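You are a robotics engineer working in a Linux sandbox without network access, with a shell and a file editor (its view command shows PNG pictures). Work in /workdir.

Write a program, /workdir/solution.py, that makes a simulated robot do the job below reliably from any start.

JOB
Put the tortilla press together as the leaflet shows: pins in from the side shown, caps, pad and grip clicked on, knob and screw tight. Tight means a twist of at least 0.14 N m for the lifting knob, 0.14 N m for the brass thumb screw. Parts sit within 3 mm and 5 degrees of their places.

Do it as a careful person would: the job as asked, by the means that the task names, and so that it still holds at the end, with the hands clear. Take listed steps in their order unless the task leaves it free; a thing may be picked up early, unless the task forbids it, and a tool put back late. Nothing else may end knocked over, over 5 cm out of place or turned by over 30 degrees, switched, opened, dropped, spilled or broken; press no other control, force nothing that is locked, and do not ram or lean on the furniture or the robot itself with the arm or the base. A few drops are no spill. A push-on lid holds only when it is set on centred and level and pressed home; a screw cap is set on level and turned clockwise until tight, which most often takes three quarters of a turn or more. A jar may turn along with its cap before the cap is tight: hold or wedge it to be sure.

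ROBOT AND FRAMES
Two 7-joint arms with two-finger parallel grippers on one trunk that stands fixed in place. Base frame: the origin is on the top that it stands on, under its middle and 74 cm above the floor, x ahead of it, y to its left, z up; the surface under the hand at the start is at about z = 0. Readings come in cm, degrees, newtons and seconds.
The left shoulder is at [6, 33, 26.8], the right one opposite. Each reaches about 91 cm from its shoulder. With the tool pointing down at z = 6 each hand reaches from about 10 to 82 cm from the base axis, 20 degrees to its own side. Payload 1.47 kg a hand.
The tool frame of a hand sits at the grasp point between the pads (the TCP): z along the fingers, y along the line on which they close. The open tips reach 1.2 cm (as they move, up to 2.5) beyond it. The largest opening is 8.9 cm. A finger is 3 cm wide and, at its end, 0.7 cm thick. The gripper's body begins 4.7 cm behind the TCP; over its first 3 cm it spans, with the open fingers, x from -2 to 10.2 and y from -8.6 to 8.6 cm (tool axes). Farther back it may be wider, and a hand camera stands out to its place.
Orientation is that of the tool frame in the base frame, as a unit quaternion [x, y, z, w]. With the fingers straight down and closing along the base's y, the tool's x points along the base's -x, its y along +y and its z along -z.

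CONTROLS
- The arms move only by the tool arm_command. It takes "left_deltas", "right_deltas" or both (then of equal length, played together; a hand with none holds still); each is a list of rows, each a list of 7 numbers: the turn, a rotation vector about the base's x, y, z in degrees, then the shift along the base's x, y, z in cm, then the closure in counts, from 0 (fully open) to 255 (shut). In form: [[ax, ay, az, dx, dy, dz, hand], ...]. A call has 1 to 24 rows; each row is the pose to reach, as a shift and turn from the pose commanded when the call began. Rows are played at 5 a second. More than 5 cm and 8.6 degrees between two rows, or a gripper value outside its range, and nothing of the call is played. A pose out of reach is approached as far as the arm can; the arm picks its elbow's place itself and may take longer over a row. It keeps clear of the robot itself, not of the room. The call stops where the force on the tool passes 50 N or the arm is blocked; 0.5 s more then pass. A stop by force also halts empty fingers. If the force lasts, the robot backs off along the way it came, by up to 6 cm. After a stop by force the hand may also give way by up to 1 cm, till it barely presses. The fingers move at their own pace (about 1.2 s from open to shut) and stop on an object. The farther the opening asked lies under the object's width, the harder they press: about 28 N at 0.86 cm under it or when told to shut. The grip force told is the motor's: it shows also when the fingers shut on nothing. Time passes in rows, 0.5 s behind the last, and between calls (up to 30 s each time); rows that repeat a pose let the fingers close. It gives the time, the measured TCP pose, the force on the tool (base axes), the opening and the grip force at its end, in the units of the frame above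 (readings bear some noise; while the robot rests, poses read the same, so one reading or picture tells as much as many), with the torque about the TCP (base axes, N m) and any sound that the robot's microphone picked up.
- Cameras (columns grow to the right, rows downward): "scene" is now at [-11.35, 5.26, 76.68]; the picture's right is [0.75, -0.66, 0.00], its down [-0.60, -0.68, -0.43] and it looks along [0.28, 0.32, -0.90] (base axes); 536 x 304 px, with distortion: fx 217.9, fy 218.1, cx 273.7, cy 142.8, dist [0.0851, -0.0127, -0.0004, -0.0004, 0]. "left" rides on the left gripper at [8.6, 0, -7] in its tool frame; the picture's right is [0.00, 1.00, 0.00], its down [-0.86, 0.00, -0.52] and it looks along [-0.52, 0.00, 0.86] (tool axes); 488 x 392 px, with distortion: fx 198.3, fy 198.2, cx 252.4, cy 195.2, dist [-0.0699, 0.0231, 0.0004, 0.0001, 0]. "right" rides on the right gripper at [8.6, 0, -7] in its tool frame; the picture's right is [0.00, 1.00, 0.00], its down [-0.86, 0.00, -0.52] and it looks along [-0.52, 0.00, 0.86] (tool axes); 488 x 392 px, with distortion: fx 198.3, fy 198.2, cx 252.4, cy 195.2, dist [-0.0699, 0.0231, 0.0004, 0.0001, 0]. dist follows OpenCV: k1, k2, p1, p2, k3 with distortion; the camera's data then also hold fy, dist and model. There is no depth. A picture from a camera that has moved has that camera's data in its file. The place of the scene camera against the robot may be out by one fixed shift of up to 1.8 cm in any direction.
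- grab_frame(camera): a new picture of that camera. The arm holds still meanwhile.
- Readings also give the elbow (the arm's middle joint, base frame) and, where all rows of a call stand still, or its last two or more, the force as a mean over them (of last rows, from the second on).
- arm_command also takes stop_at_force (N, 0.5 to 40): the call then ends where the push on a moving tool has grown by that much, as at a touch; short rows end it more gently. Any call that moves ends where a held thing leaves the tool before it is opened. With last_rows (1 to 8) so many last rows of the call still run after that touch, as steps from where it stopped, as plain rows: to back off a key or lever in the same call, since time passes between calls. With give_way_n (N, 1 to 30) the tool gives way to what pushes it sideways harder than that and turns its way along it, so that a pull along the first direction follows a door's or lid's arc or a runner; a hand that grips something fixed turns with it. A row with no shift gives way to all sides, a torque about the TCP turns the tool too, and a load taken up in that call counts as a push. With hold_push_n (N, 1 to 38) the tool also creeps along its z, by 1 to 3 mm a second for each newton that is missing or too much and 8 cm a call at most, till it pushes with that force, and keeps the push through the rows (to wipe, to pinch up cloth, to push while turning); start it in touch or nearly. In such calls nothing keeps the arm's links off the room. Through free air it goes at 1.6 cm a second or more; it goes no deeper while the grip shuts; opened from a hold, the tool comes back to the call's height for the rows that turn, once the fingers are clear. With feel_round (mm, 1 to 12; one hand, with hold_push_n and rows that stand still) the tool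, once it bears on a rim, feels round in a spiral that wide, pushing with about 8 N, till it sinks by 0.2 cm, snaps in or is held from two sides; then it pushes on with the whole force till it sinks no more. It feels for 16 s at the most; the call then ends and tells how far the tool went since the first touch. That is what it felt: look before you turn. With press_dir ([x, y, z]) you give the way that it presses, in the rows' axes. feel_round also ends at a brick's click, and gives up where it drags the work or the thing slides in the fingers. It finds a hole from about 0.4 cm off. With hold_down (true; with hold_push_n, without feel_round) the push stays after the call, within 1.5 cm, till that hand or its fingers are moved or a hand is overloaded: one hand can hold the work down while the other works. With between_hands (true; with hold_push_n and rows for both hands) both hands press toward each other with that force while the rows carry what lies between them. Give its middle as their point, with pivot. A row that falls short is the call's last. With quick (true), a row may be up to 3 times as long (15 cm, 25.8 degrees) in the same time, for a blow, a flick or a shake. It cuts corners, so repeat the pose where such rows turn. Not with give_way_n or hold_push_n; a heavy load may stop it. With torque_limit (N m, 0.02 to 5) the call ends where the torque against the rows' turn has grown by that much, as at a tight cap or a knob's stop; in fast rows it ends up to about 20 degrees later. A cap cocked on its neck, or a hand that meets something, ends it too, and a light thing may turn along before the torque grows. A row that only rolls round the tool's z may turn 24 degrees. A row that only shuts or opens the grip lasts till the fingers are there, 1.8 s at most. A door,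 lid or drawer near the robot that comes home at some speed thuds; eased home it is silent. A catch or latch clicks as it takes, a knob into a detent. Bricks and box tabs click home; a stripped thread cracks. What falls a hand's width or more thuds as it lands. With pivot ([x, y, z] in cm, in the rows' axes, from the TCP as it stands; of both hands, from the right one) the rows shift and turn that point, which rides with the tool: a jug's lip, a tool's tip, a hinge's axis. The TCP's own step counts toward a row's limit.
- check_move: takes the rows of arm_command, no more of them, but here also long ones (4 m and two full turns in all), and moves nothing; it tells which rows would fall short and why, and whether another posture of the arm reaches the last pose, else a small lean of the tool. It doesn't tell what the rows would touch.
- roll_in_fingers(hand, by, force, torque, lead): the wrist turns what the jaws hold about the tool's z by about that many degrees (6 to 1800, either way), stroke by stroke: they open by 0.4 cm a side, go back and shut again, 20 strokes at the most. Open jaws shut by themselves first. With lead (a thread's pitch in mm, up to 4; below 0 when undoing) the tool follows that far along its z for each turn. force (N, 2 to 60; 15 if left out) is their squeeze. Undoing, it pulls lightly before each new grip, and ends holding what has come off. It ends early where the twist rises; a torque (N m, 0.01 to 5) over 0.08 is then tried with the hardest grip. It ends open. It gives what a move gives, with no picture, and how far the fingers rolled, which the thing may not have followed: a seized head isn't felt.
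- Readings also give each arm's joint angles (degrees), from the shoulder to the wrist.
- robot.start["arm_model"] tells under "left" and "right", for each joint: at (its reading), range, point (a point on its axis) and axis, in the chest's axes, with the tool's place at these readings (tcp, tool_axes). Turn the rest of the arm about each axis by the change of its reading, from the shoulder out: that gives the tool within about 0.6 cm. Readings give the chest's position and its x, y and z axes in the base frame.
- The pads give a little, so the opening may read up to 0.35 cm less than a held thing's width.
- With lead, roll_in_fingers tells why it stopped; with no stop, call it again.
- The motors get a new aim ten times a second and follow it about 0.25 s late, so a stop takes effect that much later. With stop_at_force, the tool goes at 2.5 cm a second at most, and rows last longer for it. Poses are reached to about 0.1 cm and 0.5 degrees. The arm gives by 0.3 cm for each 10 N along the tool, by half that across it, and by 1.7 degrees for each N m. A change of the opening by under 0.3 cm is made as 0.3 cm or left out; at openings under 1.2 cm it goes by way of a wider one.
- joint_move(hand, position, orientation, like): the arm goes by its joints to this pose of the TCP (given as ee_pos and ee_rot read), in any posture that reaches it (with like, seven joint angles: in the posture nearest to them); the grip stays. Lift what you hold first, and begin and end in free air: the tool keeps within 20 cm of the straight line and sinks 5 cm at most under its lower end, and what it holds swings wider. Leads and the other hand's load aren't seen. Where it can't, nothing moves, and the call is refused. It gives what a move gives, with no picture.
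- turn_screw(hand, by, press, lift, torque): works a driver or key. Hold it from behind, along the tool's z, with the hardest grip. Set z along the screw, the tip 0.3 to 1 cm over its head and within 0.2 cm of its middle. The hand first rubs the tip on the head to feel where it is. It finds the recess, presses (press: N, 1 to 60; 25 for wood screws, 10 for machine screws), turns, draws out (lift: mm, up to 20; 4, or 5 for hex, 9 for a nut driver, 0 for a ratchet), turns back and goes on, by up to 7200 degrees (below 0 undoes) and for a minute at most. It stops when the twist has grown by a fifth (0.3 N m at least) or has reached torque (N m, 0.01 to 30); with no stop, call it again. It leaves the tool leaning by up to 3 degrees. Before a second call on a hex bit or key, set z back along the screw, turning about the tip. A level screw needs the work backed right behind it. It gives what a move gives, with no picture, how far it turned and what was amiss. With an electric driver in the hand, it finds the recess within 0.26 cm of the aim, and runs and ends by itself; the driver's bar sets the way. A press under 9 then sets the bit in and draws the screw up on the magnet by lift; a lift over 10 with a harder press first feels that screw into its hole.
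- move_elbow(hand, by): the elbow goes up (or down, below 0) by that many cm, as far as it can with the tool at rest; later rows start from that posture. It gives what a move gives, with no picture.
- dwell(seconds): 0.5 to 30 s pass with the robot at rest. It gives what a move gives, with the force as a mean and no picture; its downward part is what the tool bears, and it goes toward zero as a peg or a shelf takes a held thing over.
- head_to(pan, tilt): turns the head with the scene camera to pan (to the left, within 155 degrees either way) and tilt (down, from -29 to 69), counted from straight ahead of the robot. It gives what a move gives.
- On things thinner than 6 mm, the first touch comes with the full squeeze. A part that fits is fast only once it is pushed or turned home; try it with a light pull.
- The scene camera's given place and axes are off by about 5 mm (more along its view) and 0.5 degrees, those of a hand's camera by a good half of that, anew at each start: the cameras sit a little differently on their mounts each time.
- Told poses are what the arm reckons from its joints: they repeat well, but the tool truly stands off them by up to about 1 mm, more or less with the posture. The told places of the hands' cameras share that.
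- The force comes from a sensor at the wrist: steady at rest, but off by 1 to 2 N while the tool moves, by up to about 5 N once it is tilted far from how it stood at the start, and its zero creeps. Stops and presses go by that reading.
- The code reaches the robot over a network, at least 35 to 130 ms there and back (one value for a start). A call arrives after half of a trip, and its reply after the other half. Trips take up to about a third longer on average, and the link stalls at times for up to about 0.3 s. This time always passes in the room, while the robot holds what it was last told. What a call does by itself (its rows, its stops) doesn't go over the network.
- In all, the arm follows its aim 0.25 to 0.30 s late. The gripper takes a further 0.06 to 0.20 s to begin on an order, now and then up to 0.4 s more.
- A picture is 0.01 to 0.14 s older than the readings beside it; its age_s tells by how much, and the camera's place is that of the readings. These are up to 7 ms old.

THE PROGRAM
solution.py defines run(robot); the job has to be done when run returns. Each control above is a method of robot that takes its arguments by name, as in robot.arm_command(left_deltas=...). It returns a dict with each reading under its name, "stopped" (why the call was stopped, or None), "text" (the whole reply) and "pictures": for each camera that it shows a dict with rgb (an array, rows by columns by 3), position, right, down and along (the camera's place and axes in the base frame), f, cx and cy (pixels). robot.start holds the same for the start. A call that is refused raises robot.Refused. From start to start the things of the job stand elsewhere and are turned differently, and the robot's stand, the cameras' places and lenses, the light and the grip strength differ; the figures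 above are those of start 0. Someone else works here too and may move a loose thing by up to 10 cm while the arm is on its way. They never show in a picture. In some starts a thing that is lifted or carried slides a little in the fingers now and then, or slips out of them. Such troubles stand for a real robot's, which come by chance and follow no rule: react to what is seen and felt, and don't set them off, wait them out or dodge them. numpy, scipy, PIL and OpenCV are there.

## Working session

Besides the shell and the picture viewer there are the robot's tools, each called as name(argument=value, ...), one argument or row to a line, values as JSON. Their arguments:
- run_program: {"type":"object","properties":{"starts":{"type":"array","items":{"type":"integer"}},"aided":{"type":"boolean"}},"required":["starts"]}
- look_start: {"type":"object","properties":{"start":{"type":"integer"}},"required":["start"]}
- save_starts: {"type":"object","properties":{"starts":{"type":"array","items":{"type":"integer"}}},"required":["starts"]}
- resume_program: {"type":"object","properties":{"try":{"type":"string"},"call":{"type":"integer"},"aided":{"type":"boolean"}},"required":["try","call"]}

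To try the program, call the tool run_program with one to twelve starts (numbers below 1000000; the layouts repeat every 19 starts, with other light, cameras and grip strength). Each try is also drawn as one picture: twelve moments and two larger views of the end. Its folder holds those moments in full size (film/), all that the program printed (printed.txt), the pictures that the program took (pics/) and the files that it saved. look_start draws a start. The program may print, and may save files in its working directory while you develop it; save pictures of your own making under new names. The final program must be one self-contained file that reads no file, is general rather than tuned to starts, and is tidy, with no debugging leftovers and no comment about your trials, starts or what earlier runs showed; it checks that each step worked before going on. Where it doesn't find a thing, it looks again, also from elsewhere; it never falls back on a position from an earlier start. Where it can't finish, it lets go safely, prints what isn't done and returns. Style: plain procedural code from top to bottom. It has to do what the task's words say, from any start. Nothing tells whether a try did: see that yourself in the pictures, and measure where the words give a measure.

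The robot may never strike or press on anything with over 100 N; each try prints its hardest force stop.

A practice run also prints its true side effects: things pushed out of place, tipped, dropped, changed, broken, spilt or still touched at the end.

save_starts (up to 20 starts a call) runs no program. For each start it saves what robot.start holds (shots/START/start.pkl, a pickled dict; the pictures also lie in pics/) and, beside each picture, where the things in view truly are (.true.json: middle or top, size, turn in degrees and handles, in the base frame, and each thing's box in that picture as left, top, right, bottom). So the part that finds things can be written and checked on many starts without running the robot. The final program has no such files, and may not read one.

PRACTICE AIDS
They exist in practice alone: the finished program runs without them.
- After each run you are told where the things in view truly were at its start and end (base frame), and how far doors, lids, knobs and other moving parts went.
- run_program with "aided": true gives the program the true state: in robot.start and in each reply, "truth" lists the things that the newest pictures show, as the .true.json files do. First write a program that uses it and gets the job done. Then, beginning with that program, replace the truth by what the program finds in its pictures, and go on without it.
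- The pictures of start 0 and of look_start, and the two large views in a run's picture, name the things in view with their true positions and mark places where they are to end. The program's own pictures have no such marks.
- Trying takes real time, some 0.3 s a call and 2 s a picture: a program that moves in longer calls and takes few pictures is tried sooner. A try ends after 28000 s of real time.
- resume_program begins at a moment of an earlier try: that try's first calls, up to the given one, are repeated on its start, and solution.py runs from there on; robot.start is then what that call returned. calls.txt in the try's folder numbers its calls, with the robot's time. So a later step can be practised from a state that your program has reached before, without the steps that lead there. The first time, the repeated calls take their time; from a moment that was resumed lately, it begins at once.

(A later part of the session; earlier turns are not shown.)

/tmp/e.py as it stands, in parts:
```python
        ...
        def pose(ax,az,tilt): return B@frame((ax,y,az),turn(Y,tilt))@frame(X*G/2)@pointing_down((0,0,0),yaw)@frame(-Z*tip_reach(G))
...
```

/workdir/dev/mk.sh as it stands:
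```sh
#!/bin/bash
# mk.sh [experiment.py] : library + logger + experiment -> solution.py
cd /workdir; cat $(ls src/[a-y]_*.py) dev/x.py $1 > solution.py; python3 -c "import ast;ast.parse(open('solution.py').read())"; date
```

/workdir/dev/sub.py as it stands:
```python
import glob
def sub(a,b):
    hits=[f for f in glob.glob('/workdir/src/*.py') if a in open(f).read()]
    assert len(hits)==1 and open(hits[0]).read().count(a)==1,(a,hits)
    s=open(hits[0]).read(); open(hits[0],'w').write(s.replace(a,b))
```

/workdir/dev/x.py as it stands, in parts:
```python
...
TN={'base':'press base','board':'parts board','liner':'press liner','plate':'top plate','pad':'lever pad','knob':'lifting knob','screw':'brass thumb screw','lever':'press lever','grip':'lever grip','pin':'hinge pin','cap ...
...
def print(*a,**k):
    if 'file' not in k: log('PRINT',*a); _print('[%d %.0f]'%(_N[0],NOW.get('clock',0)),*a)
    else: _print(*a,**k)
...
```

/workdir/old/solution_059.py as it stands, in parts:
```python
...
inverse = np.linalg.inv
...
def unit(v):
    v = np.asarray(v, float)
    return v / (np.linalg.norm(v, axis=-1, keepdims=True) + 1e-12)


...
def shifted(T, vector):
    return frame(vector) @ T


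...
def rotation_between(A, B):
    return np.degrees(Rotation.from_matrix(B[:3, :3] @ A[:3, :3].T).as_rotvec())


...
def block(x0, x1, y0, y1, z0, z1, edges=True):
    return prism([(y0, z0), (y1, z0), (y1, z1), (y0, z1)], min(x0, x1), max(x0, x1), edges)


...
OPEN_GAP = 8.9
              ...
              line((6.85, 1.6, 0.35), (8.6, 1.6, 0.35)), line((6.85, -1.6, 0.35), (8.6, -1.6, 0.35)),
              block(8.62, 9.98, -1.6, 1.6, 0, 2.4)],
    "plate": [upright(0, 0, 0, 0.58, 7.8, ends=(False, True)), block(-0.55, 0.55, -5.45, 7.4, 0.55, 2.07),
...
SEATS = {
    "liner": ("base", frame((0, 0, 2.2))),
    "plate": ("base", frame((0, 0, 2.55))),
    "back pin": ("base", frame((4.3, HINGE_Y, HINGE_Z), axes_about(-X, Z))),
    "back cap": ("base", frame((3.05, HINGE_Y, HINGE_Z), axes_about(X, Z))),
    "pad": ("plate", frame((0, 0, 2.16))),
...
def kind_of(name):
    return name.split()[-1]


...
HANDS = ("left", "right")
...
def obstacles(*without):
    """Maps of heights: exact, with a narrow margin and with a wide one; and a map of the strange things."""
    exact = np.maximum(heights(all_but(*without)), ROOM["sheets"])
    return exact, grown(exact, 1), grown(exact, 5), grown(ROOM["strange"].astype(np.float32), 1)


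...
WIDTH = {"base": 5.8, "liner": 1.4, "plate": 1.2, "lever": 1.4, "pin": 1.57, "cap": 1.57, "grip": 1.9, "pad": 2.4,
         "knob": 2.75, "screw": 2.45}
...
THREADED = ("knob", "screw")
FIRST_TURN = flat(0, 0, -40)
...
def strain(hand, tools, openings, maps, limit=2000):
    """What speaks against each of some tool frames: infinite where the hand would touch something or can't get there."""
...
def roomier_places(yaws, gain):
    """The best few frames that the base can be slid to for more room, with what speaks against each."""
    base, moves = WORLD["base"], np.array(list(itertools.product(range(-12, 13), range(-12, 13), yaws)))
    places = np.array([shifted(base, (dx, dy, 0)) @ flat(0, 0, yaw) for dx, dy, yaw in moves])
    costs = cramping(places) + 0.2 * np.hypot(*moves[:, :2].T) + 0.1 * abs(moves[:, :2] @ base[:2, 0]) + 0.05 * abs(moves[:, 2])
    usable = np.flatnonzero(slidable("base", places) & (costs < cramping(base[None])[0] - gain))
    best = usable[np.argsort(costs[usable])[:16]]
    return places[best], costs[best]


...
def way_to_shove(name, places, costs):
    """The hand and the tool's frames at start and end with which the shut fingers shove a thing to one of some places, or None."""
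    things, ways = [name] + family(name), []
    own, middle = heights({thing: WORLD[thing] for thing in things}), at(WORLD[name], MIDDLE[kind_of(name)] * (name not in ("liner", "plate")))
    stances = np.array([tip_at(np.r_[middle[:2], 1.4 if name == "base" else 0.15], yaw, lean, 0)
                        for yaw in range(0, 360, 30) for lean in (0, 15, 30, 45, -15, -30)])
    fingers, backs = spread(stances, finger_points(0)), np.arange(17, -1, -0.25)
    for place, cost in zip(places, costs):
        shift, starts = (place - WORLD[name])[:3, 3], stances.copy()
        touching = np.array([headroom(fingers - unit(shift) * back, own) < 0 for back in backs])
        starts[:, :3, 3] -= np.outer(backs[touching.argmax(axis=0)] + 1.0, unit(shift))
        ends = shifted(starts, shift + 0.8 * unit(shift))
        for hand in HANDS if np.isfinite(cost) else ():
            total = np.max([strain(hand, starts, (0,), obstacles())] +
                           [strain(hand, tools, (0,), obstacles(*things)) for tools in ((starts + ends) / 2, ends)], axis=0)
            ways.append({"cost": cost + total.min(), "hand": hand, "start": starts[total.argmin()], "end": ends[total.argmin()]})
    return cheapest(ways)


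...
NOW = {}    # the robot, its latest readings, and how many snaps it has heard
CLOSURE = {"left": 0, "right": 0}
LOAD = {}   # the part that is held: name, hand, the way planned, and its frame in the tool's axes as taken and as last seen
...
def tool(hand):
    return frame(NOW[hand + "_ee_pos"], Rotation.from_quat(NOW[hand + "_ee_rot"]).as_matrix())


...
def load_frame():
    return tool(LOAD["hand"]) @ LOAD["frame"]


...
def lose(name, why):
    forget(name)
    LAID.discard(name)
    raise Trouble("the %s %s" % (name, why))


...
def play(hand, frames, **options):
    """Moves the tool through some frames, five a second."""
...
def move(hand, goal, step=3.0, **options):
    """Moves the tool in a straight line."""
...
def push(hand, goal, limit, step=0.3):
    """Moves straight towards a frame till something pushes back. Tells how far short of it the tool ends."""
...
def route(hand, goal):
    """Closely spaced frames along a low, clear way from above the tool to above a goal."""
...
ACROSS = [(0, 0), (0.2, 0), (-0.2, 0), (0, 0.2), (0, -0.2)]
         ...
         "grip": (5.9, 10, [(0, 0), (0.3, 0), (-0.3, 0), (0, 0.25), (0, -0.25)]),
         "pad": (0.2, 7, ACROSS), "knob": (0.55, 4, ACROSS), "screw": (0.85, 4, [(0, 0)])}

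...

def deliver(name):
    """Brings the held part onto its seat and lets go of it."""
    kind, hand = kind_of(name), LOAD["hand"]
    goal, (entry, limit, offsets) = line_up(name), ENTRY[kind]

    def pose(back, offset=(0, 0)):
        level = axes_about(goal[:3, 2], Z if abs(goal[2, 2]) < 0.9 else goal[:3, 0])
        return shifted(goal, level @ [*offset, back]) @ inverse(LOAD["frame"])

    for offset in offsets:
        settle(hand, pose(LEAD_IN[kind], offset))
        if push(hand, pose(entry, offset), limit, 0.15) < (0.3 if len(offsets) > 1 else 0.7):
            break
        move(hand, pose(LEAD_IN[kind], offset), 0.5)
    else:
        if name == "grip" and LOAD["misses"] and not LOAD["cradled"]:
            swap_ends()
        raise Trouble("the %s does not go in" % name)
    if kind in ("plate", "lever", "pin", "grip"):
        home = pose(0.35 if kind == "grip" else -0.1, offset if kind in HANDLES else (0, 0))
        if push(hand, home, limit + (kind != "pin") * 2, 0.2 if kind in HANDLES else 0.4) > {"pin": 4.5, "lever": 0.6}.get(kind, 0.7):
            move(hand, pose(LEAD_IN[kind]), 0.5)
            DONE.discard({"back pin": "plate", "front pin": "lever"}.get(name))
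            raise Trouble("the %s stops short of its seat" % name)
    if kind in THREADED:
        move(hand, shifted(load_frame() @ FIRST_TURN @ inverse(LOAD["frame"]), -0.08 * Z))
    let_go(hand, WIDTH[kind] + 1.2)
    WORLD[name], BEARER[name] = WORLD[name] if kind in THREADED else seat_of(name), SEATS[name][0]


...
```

```bash
cd /workdir && grep -H -E "slipped|turned in" runs/0[3-6]*/printed.txt | sed 's/runs\///; s/printed.txt//' | awk '{$1=$1};1' | cut -c1-130 | head -70; ls runs | cut -d_ -f1 | uniq -c | tail -32 | tr '\n' ' '
```

```text
032_start18/:[116 196] back cap: the back cap has slipped out of the fingers
036_start13/:[50 100] liner: the liner has slipped out of the fingers
036_start21/:[108 215] plate: the plate has slipped out of the fingers
036_start21/:[466 1109] front cap: the front cap has slipped out of the fingers
036_start30/:[174 303] pad: the pad has turned in the fingers
038_start21/:[467 1160] grip: the grip has slipped out of the fingers
038_start33/:[66 124] plate: the plate has turned in the fingers
038_start33/:[305 796] lever: the lever has slipped out of the fingers
041_start51/:[127 222] back cap: the back cap has slipped out of the fingers
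044_start68/:[249 596] screw: the screw has slipped out of the fingers
045_start88/:[80 152] plate: the plate has turned in the fingers
047_start105/:grip: the grip has slipped out of the fingers
047_start95/:grip: the grip has slipped out of the fingers
047_start98/:knob: the knob has slipped out of the fingers
047_start99/:pad: the pad has slipped out of the fingers
055_start117/:screw: the screw has slipped out of the fingers
055_start117/:front cap: the front cap has turned in the fingers
055_start126/:plate: the plate has turned in the fingers
057_start117/:[31 81] liner: the liner has slipped out of the fingers
057_start121/:[174 301] back cap: the back cap has turned in the fingers
057_start124/:[164 290] back cap: the back cap has turned in the fingers
057_start127/:[156 265] back cap: the back cap has turned in the fingers
058_start124/:[176 315] back cap: the back cap has turned in the fingers
059_start128/:pad: the pad has slipped out of the fingers
059_start132/:grip: the grip has turned in the fingers
059_start136/:back cap: the back cap has slipped out of the fingers
061_start133/:[90 159] screw: the screw has slipped out of the fingers
      1 028       1 029       1 030       1 031      12 032       1 033       1 034       1 035      12 036       1 037      12 038       1 039       1 040      12 041       1 042       1 043      12 044      12 045       1 046      12 047       1 048       1 049       1 050       1 051       1 052       1 053      12 054      12 055      12 057       8 058      12 059       8 061 
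```

```bash
cd /workdir && cat runs/038_start33/printed.txt; awk '$1>=296 && $1<=335' runs/038_start33/log.txt | cut -c1-220 | head -70
```

```text
[66 124] plate: the plate has turned in the fingers
[305 796] lever: the lever has slipped out of the fingers
[320 822] lever: the lever lies askew
[412 974] grip: the grip is not where it was
[467 1066] grip: the grip does not go in
[494 1105] grip: the grip does not go in
[520 1143] grip: the grip does not go in
[573 1235] grip: the grip does not go in
[600 1275] grip: the grip does not go in
[627 1315] grip: the grip does not go in
[682 1410] grip: the grip does not go in
[708 1449] grip: the grip does not go in
[733 1487] grip: the grip does not go in
[793 1585] grip: the grip does not go in
[824 1628] grip: the grip does not go in
[853 1671] grip: the grip does not go in
[907 1763] grip: the grip does not go in
[933 1802] grip: the grip does not go in
[958 1840] grip: the grip does not go in
[968 1858] Not done: grip
[968 1858] cpu 143
 296  782.9     push left 0.06 lim 10 at [31.5  41.72  8.78]
 296  782.9 == work_on lever
 296  782.9   deliver lever
 298  785.8     travelled left [20.64 49.29 15.68] x-164.3 z[ 0. -0. -1.] q[-87. -63.  38. 167.  35.  74. 117.]
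 299  785.8     look left [20.64 49.29 15.68] x-164.3 z[ 0. -0. -1.]
 300  787.3     travelled left [17.69 58.3  15.18] x-164.8 z[ 0.  0. -1.] q[-103.  -42.   38.  159.   29.   59.  106.]
 301  787.3     look left [17.69 58.3  15.18] x-164.8 z[ 0.  0. -1.]
 301  787.3     load share 0.74 n5 moved [-0.01  0.    0.67] turned [ 0.  -0.1  0.1] ERR [-0.18 -0.02  0.07] yaw 0.1 TAKEN ERR [-0.19 -0.03  0.75] yaw 0.2 s0 0.53
 301  787.3     refit base True share 0.78 col 0.42 [20.21 59.    0.  ] x-73.9 z[0. 0. 1.] ERR [0.01 0.   0.24] yaw 0.1
 302  790.2     push left 0.06 lim 6 at [17.76 58.27 12.34]
 303  790.2     look left [17.76 58.27 12.34] x-163.8 z[-0. -0. -1.]
 303  790.2     refit base True share 0.77 col 0.41 [20.22 59.    0.  ] x-74.0 z[0. 0. 1.] ERR [0.02 0.   0.24] yaw -0.0
 304  794.1     push left 0.05 lim 3 at [17.81 58.36 10.86]
 305  794.1     . arm_c l [17.77, 58.35, 9.92] F [-0.2 -0.2  2.9] gap 0.0 stopped in row 7 (left hand): the held thing left the tool; the comman  t=795.7
 305  795.7     LOSE lever has slipped out of the fingers marks 0
 305  795.7 PRINT lever: the lever has slipped out of the fingers
 305  795.7 == work_on lever
 305  795.7   find lever
 307  797.1     . joint l [17.77, 58.35, 17.98] F [0.2 0.4 0.2] gap 0.0   t=798.7
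 309  804.1     travelled left [22.7  63.79 20.34] x60.0 z[-0.09 -0.16 -0.98] q[-38. -14. -22. 133.  -5.  70.   3.]
 310  804.1     look left [22.7  63.79 20.34] x60.0 z[-0.09 -0.16 -0.98]
 311  806.5     travelled left [17.1  63.74 20.3 ] x119.7 z[ 0.09 -0.15 -0.98] q[-51. -23. -22. 141.  -1.  66.  49.]
 312  806.5     look left [17.1  63.74 20.3 ] x119.7 z[ 0.09 -0.15 -0.98]
 313  811.0     travelled left [25.47 59.   20.37] x0.2 z[-0.17  0.01 -0.99] q[-25. -24. -21. 142. -17.  68. -37.]
 314  811.0     look left [25.47 59.   20.37] x0.2 z[-0.17  0.01 -0.99]
 314  811.0     refit lever True share 0.79 col 0.24 [11.09 56.47  3.46] x-69.3 z[-0. -0.  1.] ERR [ 0.02  0.03 -0.09] yaw -0.3
 314  811.0 == work_on lever
 316  819.5   travelled left [21.1  61.44 13.17] x-164.2 z[-0.17 -0.05 -0.98] q[-56. -15.  -2. 148.  -9.  54. 144.]
 317  819.5   look left [21.1  61.44 13.17] x-164.2 z[-0.17 -0.05 -0.98]
 318  820.8   travelled left [18.19 58.45 14.05] x-163.8 z[-0.17 -0.04 -0.98] q[-57. -25.  -3. 155. -10.  57. 143.]
 320  822.2   look left [18.2  58.46 14.05] x-163.8 z[-0.17 -0.04 -0.98]
 320  822.2   refit base True share 0.81 col 0.60 [20.2  59.03  0.  ] x-74.0 z[0. 0. 1.] ERR [-0.    0.03  0.24] yaw 0.0
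 320  822.2   refit lever True share 0.77 col 0.24 [11.12 56.46  3.63] x-69.1 z[ 0. -0.  1.] ERR [0.05 0.04 0.05] yaw -0.1
 320  822.2 PRINT lever: the lever lies askew
 320  822.2 == work_on lever
 320  822.2   fetch lever
 320  822.2     way_to_seat left cost 1.0 start-tool [17.68 58.94  8.91] x-159.1 z[-0.  0. -1.] goal-tool [17.68 58.34  8.9 ] x-164.1 z[ 0.  0. -1.]
 321  824.8     travelled left [17.7  58.88 16.95] x-159.4 z[-0.01  0.   -1.  ] q[-58. -34.  -7. 157.  -5.  57. 140.]
 322  824.8     look left [17.7  58.88 16.95] x-159.4 z[-0.01  0.   -1.  ]
 322  824.8     loose lever mark 1.12 [11.06 56.44  3.54] x-69.0 z[ 0.   -0.02  1.  ] ERR [-0.02  0.03  0.01] yaw 0.0
 324  826.1     look left [17.6  58.83 11.36] x-158.9 z[ 0.    0.02 -1.  ]
 324  826.1     loose lever mark 1.08 [11.08 56.46  3.55] x-69.0 z[ 0.01 -0.01  1.  ] ERR [ 0.    0.05 -0.01] yaw -0.0
 325  828.3     push left 0.05 lim 6 at [17.62 58.85  8.86]
 326  829.7     closed on lever gap 1.40 at [17.63 58.87  8.87] x-159.0 z[-0.01  0.02 -1.  ]
 327  831.1     push left 0.06 lim 10 at [17.6  58.85 10.32]
 327  831.1 == work_on lever
 327  831.1   deliver lever
 329  833.8     travelled left [20.71 49.36 15.66] x-164.1 z[-0. -0. -1.] q[-50. -51.   2. 169.   1.  63. 147.]
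 330  833.8     look left [20.71 49.36 15.66] x-164.1 z[-0. -0. -1.]
 331  835.3     travelled left [17.62 58.31 15.22] x-163.9 z[ 0. -0. -1.] q[-58. -34.  -8. 160.  -5.  54. 135.]
 332  835.3     look left [17.62 58.31 15.22] x-163.9 z[ 0. -0. -1.]
 332  835.3     load share 0.81 n5 moved [-0.08  0.   -0.  ] turned [ 0. -0.  0.] ERR [ 0.06  0.05 -0.05] yaw 0.1 TAKEN ERR [-0.01  0.03 -0.05] yaw 0.1 s0 0.81
 332  835.3     refit base True share 0.75 col 0.44 [20.2  59.01  0.  ] x-74.0 z[0. 0. 1.] ERR [-0.    0.01  0.24] yaw 0.0
 333  838.7     push left 0.04 lim 6 at [17.65 58.29 11.74]
 334  838.7     look left [17.65 58.29 11.74] x-164.4 z[ 0. -0. -1.]
 334  838.7     refit base True share 0.74 col 0.40 [20.2  59.01  0.  ] x-74.0 z[0. 0. 1.] ERR [-0.    0.01  0.24] yaw 0.0
 335  842.7     push left 0.09 lim 3 at [17.69 58.33 10.25]
```

```bash
cd /workdir && for r in 032_start18 036_start13 036_start21 038_start21 038_start33 041_start51 044_start68 057_start117 061_start133; do echo "== $r"; grep -n -B7 "LOSE.*slipped" runs/$r/log.txt | grep -E "closed on|push left|travelled|LOSE|leaves|left the|\. " | cut -c1-200 | tail -8; done
```

```text
== 032_start18
143- 111  187.9     loose back cap mark 1.92 [30.55 -4.71  1.6 ] x92.2 z[ 0.04 -1.    0.  ] ERR [-0.02  0.   -0.  ] tilt 90/90
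144- 112  190.0     push left 0.03 lim 6 at [30.67 -7.49  3.73]
145- 113  191.4     closed on back cap gap 1.56 at [30.65 -7.49  3.73] x92.3 z[ 0.  0. -1.]
146- 114  193.1     push left 0.04 lim 10 at [30.69 -7.49  5.21]
149- 116  194.4     . arm_c l [41.63, 6.66, 9.77] F [-0.5 -0.6 -0.2] gap 0.0 stopped in row 5 (left hand): the held thing left the tool; the comman  t=196.0
150: 116  196.0     LOSE back cap has slipped out of the fingers marks 1.92
== 036_start13
54-  46   93.6     loose liner mark 1.79 [42.01 53.59 -0.01] x-107.0 z[-0.   -0.01  1.  ] ERR [-0.02  0.05 -0.02] yaw 0.0
55-  47   95.8     push left 0.05 lim 6 at [39.31 44.69  2.88]
56-  48   97.4     closed on liner gap 1.40 at [39.33 44.7   2.92] x-17.0 z[-0.  0. -1.]
57-  49   98.8     push left 0.05 lim 10 at [39.32 44.72  4.37]
60-  50   98.8     . arm_c l [39.32, 44.69, 9.25] F [0.2 0.1 0.3] gap 0.0 stopped in row 3 (left hand): the held thing left the tool; the comman  t=100.1
61:  50  100.1     LOSE liner has slipped out of the fingers marks 1.79
== 036_start21
158- 108  213.7     . arm_c l [38.62, 54.47, 9.85] F [ 0.5 -0.3  0. ] gap 0.0 stopped in row 3 (left hand): the held thing left the tool; the comman  t=214.9
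159: 108  214.9     LOSE plate has slipped out of the fingers marks 1.74
692- 460 1098.5     loose front cap mark 2.03 [26.4  -3.62  1.6 ] x89.7 z[ 0.01 -1.    0.  ] ERR [ 0.01 -0.01 -0.  ] tilt 90/90
693- 462 1101.7     push left 0.05 lim 6 at [26.43 -6.42  3.74]
694- 463 1103.1     closed on front cap gap 1.56 at [26.43 -6.43  3.77] x90.0 z[ 0.  0. -1.]
695- 464 1104.6     push left 0.04 lim 10 at [26.47 -6.41  5.27]
698- 466 1105.9     . arm_c l [46.24, 28.59, 9.41] F [ 0.3 -0.5  0.1] gap 0.0 stopped in row 14 (left hand): the held thing left the tool; the comma  t=1109.3
699: 466 1109.3     LOSE front cap has slipped out of the fingers marks 2.03
== 038_start21
667- 463 1153.2     loose grip mark 1.90 [39.48  5.45  1.9 ] x-178.9 z[1.   0.01 0.  ] ERR [ 0.08 -0.02 -0.  ] tilt 90/90
668- 464 1155.5     push left 0.07 lim 6 at [42.8   5.46  3.89]
669- 465 1157.0     closed on grip gap 1.85 at [42.79  5.48  3.9 ] x-179.8 z[ 0.26  0.   -0.97]
670- 466 1158.7     push left 0.03 lim 10 at [42.81  5.49  5.38]
673- 467 1158.7     . arm_c l [42.81, 5.5, 9.39] F [-0.7 -0.6  0.6] gap 0.0 stopped in row 3 (left hand): the held thing left the tool; the comman  t=1160.0
674: 467 1160.0     LOSE grip has slipped out of the fingers marks 1.9
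== 038_start33
423- 301  787.3     load share 0.74 n5 moved [-0.01  0.    0.67] turned [ 0.  -0.1  0.1] ERR [-0.18 -0.02  0.07] yaw 0.1 TAKEN ERR [-0.19 -0.03  0.75] yaw 0.2 s0 0.53
424- 301  787.3     refit base True share 0.78 col 0.42 [20.21 59.    0.  ] x-73.9 z[0. 0. 1.] ERR [0.01 0.   0.24] yaw 0.1
425- 302  790.2     push left 0.06 lim 6 at [17.76 58.27 12.34]
426- 303  790.2     look left [17.76 58.27 12.34] x-163.8 z[-0. -0. -1.]
427- 303  790.2     refit base True share 0.77 col 0.41 [20.22 59.    0.  ] x-74.0 z[0. 0. 1.] ERR [0.02 0.   0.24] yaw -0.0
428- 304  794.1     push left 0.05 lim 3 at [17.81 58.36 10.86]
429- 305  794.1     . arm_c l [17.77, 58.35, 9.92] F [-0.2 -0.2  2.9] gap 0.0 stopped in row 7 (left hand): the held thing left the tool; the comman  t=795.7
430: 305  795.7     LOSE lever has slipped out of the fingers marks 0
== 041_start51
165- 119  211.2     loose back cap mark 2.07 [28.19 -3.22  1.6 ] x89.0 z[-0.02 -1.    0.  ] ERR [-0.03 -0.01 -0.  ] tilt 90/90
166- 121  214.3     push left 0.09 lim 6 at [28.08 -6.01  3.77]
167- 124  218.0     closed on back cap gap 1.56 at [28.12 -5.95  3.77] x88.7 z[-0. -0. -1.]
168- 125  219.5     push left 0.10 lim 10 at [28.15 -6.    5.19]
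171- 127  220.8     . arm_c l [40.2, 8.93, 10.0] F [-0.1 -0.5  0.2] gap 0.0 stopped in row 6 (left hand): the held thing left the tool; the comman  t=222.4
172: 127  222.4     LOSE back cap has slipped out of the fingers marks 2.07
== 044_start68
331- 242  586.7     loose screw mark 1.48 [ 42.82 -16.09   1.2 ] x98.0 z[ 0.19 -0.98 -0.  ] ERR [-0.03  0.02  0.  ] tilt 90/90
332- 244  590.0     push left 0.10 lim 6 at [ 43.22 -18.21   3.33]
333- 247  593.8     closed on screw gap 2.39 at [ 43.28 -18.27   3.33] x-79.2 z[-0.05  0.25 -0.97]
334- 248  595.2     push left 0.01 lim 10 at [ 43.27 -18.27   4.82]
337- 249  595.2     . arm_c r [43.32, -18.37, 9.67] F [-0.5 -0.4 -0.3] gap 0.0 stopped in row 3 (right hand): the held thing left the tool; the comma  t=596.5
338: 249  596.5     LOSE screw has slipped out of the fingers marks 1.48
== 057_start117
36-  24   70.5     loose liner mark 1.81 [35.38 62.48 -0.03] x-12.2 z[0.01 0.01 1.  ] ERR [-0.06 -0.12 -0.05] yaw -0.2
37-  27   75.0     push left 0.01 lim 6 at [44.49 60.53  2.89]
38-  28   76.4     closed on liner gap 1.41 at [44.48 60.53  2.91] x77.7 z[-0.01 -0.01 -1.  ]
39-  29   77.9     push left 0.07 lim 10 at [44.51 60.56  4.36]
42-  31   79.3     . arm_c l [43.72, 43.35, 9.33] F [ 0.   0.  -0.2] gap 0.0 stopped in row 5 (left hand): the held thing left the tool; the comman  t=80.9
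43:  31   80.9     LOSE liner has slipped out of the fingers marks 1.81
== 061_start133
123-  86  152.5     look left [23.49  9.16  6.98] x-39.9 z[-0.  0. -1.]
124-  86  152.5     loose screw mark 1.73 [23.47  9.17  0.82] x0.0 z[ 0. -0.  1.] ERR [-0.02  0.07  0.03] tilt 0/0
125-  87  154.4     push left 0.05 lim 6 at [23.53  9.17  4.52]
126-  88  155.8     closed on screw gap 2.44 at [23.53  9.17  4.53] x-40.2 z[ 0. -0. -1.]
127-  89  157.2     push left 0.02 lim 10 at [23.54  9.15  6.02]
129-  90  157.2   . arm_c l [23.5, 9.19, 10.03] F [ 0.  -0.5 -0.4] gap 0.0 stopped in row 3 (left hand): the held thing left the tool; the comman  t=158.6
130:  90  158.6   LOSE screw has slipped out of the fingers marks 1.73
```

```bash
cd /workdir
cat > /tmp/ed1.py <<'EOF'
exec(open('/workdir/dev/sub.py').read())
sub('''              block(8.62, 9.98, -1.6, 1.6, 0, 2.4)],''','''              block(6.85, 8.62, -1.6, 1.6, 0, 0.33, edges=False), block(8.62, 9.98, -1.6, 1.6, 0, 2.4)],''')
sub('''"screw": (0.85, 4, [(0, 0)])}''','''"screw": (0.85, 4, ACROSS)}''')
sub('''def deliver(name):''','''def start_thread(free):
    """Gives the held knob or screw its first turn under a light press. Tells whether a pull then takes the plate along."""
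    hand, pressing = LOAD["hand"], {"hold_push_n": max(1.0, free + 4), "press_dir": [0, 0, -1]}
    play(hand, [tool(hand)] * 4, **pressing)
    move(hand, load_frame() @ FIRST_TURN @ inverse(LOAD["frame"]), **pressing)
    low = tool(hand)
    move(hand, shifted(low, 0.6 * Z))
    caught = NOW[hand + "_force"][2] < free - 1.6 or NOW["troubles"] % 6 == 5
    if caught:
        move(hand, shifted(low, -0.05 * Z))
    return caught


def deliver(name):''')
sub('''        if push(hand, pose(entry, offset), limit, 0.15) < (0.3 if len(offsets) > 1 else 0.7):
            break
''','''        free, slack = NOW[hand + "_force"][2], 0.7 if kind in ("liner", "cap", *THREADED) else 0.3
        if push(hand, pose(entry, offset), limit, 0.15) < slack and (kind not in THREADED or start_thread(free)):
            break
''')
sub('''    if kind in THREADED:
        move(hand, shifted(load_frame() @ FIRST_TURN @ inverse(LOAD["frame"]), -0.08 * Z))
''','')
sub('''        for hand in HANDS if np.isfinite(cost) else ():
            total = np.max([strain(hand, starts, (0,), obstacles())] +
                           [strain(hand, tools, (0,), obstacles(*things)) for tools in ((starts + ends) / 2, ends)], axis=0)
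''','''        stages = [(starts, ()), (shifted(starts, 1.4 * unit(shift)), (name, "plate")), ((starts + ends) / 2, things), (ends, things)]
        for hand in HANDS if np.isfinite(cost) else ():
            total = np.max([strain(hand, tools, (0,), obstacles(*touching)) for tools, touching in stages], axis=0)
''')
sub('''    best = usable[np.argsort(costs[usable])[:16]]
''','''    usable = usable[np.argsort(costs[usable])]
    sorts = np.c_[np.rint(np.arctan2(moves[usable, 1], moves[usable, 0]) * 3), moves[usable, 2]]
    best = usable[np.sort(np.unique(sorts, axis=0, return_index=True)[1])[:16]]
''')
sub('''"""The best few frames that the base can be slid to for more room, with what speaks against each."""''','''"""Frames that the base can be slid to for more room, the best in each of some directions, with what speaks against each."""''')
EOF
python3 /tmp/ed1.py; python3 - <<'EOF'
import numpy as np
print(np.unique(np.zeros((0,2)),axis=0,return_index=True), np.__version__)
EOF
cat > dev/drop.py <<'EOF'

# generic drop injection: each part in _DROP is let fall on its way to the seat, so many times
import zlib
class _End(BaseException): pass
_RNG=[None]; _travel0=travel
def _tr(n):
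    ts=[t for t in NOW.get('truth') or [] if t['name']==TN[kind_of(n)]]
    return [(t['centre'],t.get('yaw'),t.get('tilt')) for t in ts]
def travel(hand,goal):
    if LOAD and LOAD['way']['fitting'] and _DROP.get(LOAD['name'],0)>0 and not LOAD['misses']:
        name=LOAD['name']; _DROP[name]-=1; share=float(_RNG[0].choice(_SHARES))
        path=route(hand,goal); move(hand,path[0])
        rows=[path[0]]
        for T,ahead in zip(path,path[1:]):
            if np.linalg.norm(ahead[:3,3]-rows[-1][:3,3])>4 or np.linalg.norm(rotation_between(rows[-1],ahead))>7.8: rows.append(T)
        rows=rows[1:]+[path[-1]]; k=int(round(share*len(rows)))
        if share==0: rows=[path[0]]*3
        if k>14: play(hand,rows[:k-10]); rows=rows[k-10:]; k=10
        rows=(rows+rows[-1:]*4)[:k+4]; here=tool(hand); op=round(255*(1-(WIDTH[kind_of(name)]+1.0)/OPEN_GAP))
        NOW.update(NOW['robot'].arm_command(**{hand+'_deltas':[[*map(float,rotation_between(here,T)),*map(float,T[:3,3]-here[:3,3]),255 if i<k-1 else op] for i,T in enumerate(rows)]}))
        CLOSURE[hand]=op; print('INJECT',name,'share',share,'at',tool(hand)[:3,3])
        lose(name,'was dropped')
    return _travel0(hand,goal)
_work0=work_on
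def work_on(name):
    if _STOP(name): raise _End()
    return _work0(name)
_run1=run
def run(robot):
    _RNG[0]=np.random.default_rng(zlib.crc32(robot.start['pictures']['left']['rgb'].tobytes())+_SEED)
    try: _run1(robot)
    except _End: print('end')
EOF
cat > dev/e72.py <<'EOF'
for _k in list(SEATS):
    if _k!='lever': SEATS.pop(_k)
_DROP={'lever':1}; _SHARES=(0,0,0,.3,.5,.7); _SEED=0
def _STOP(name): return NOW['troubles']>2 or (LOAD and not _DROP['lever'])
def make_room(gain=0): pass
def seat_is_open(name): return True
def hinge_viewpoint(hand,T,end): return shifted(T,4*Z)
EOF
cat dev/e72.py dev/drop.py > /tmp/e.py; sed -i 's/^for _k in list(SEATS)/_S0=dict(SEATS)\nfor _k in list(SEATS)/' /tmp/e.py; grep -n 'SEATS\[' src/*.py | cut -c1-140; dev/mk.sh /tmp/e.py
```

```text
(array([], shape=(0, 2), dtype=float64), array([], dtype=int64)) 2.3.5
src/g_find.py:90:    pieces = shape_of(name) + [piece for disc in discs for piece in placed(SHAPES[disc], SEATS[disc][1])]
src/h_room.py:20:    bearer, place = SEATS[name]
src/k_watch.py:165:    bearer, before = SEATS[name][0], WORLD["base"]
src/l_steps.py:213:    WORLD[name], BEARER[name] = WORLD[name] if kind in THREADED else seat_of(name), SEATS[name][0]
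src/m_secure.py:7:    bearer, maps = SEATS[name][0], obstacles(*touching)
src/m_secure.py:29:    goals = spins(name, SEATS[name][1])
src/m_secure.py:56:        tools = np.array([SEATS[name][1] @ pointing_down(SEATS[handle][1][:3, 3] + Z * 3.7, yaw, lean) for handle in hand
src/m_secure.py:82:    if out > 0.17 or BEARER.get(cap) == SEATS[cap][0] and cap not in DONE:
src/m_secure.py:95:    pin, tip = name.replace("cap", "pin"), frame((-3.2, SEATS[name][1][1, 3], 4.4), turn(Y, 3))
src/m_secure.py:123:    top = SEATS[name][1][2, 3] + CORNERS[name][:, 2].max()
src/m_secure.py:151:    place, run = SEATS[name][1][:3, 3], ENTRY[name][0]
src/n_run.py:11:    elif NOW.get("roomy for") != name and BEARER.get(name) != SEATS[name][0]:
src/n_run.py:16:    elif BEARER.get(name) != SEATS[name][0]:
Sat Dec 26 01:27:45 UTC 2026
```

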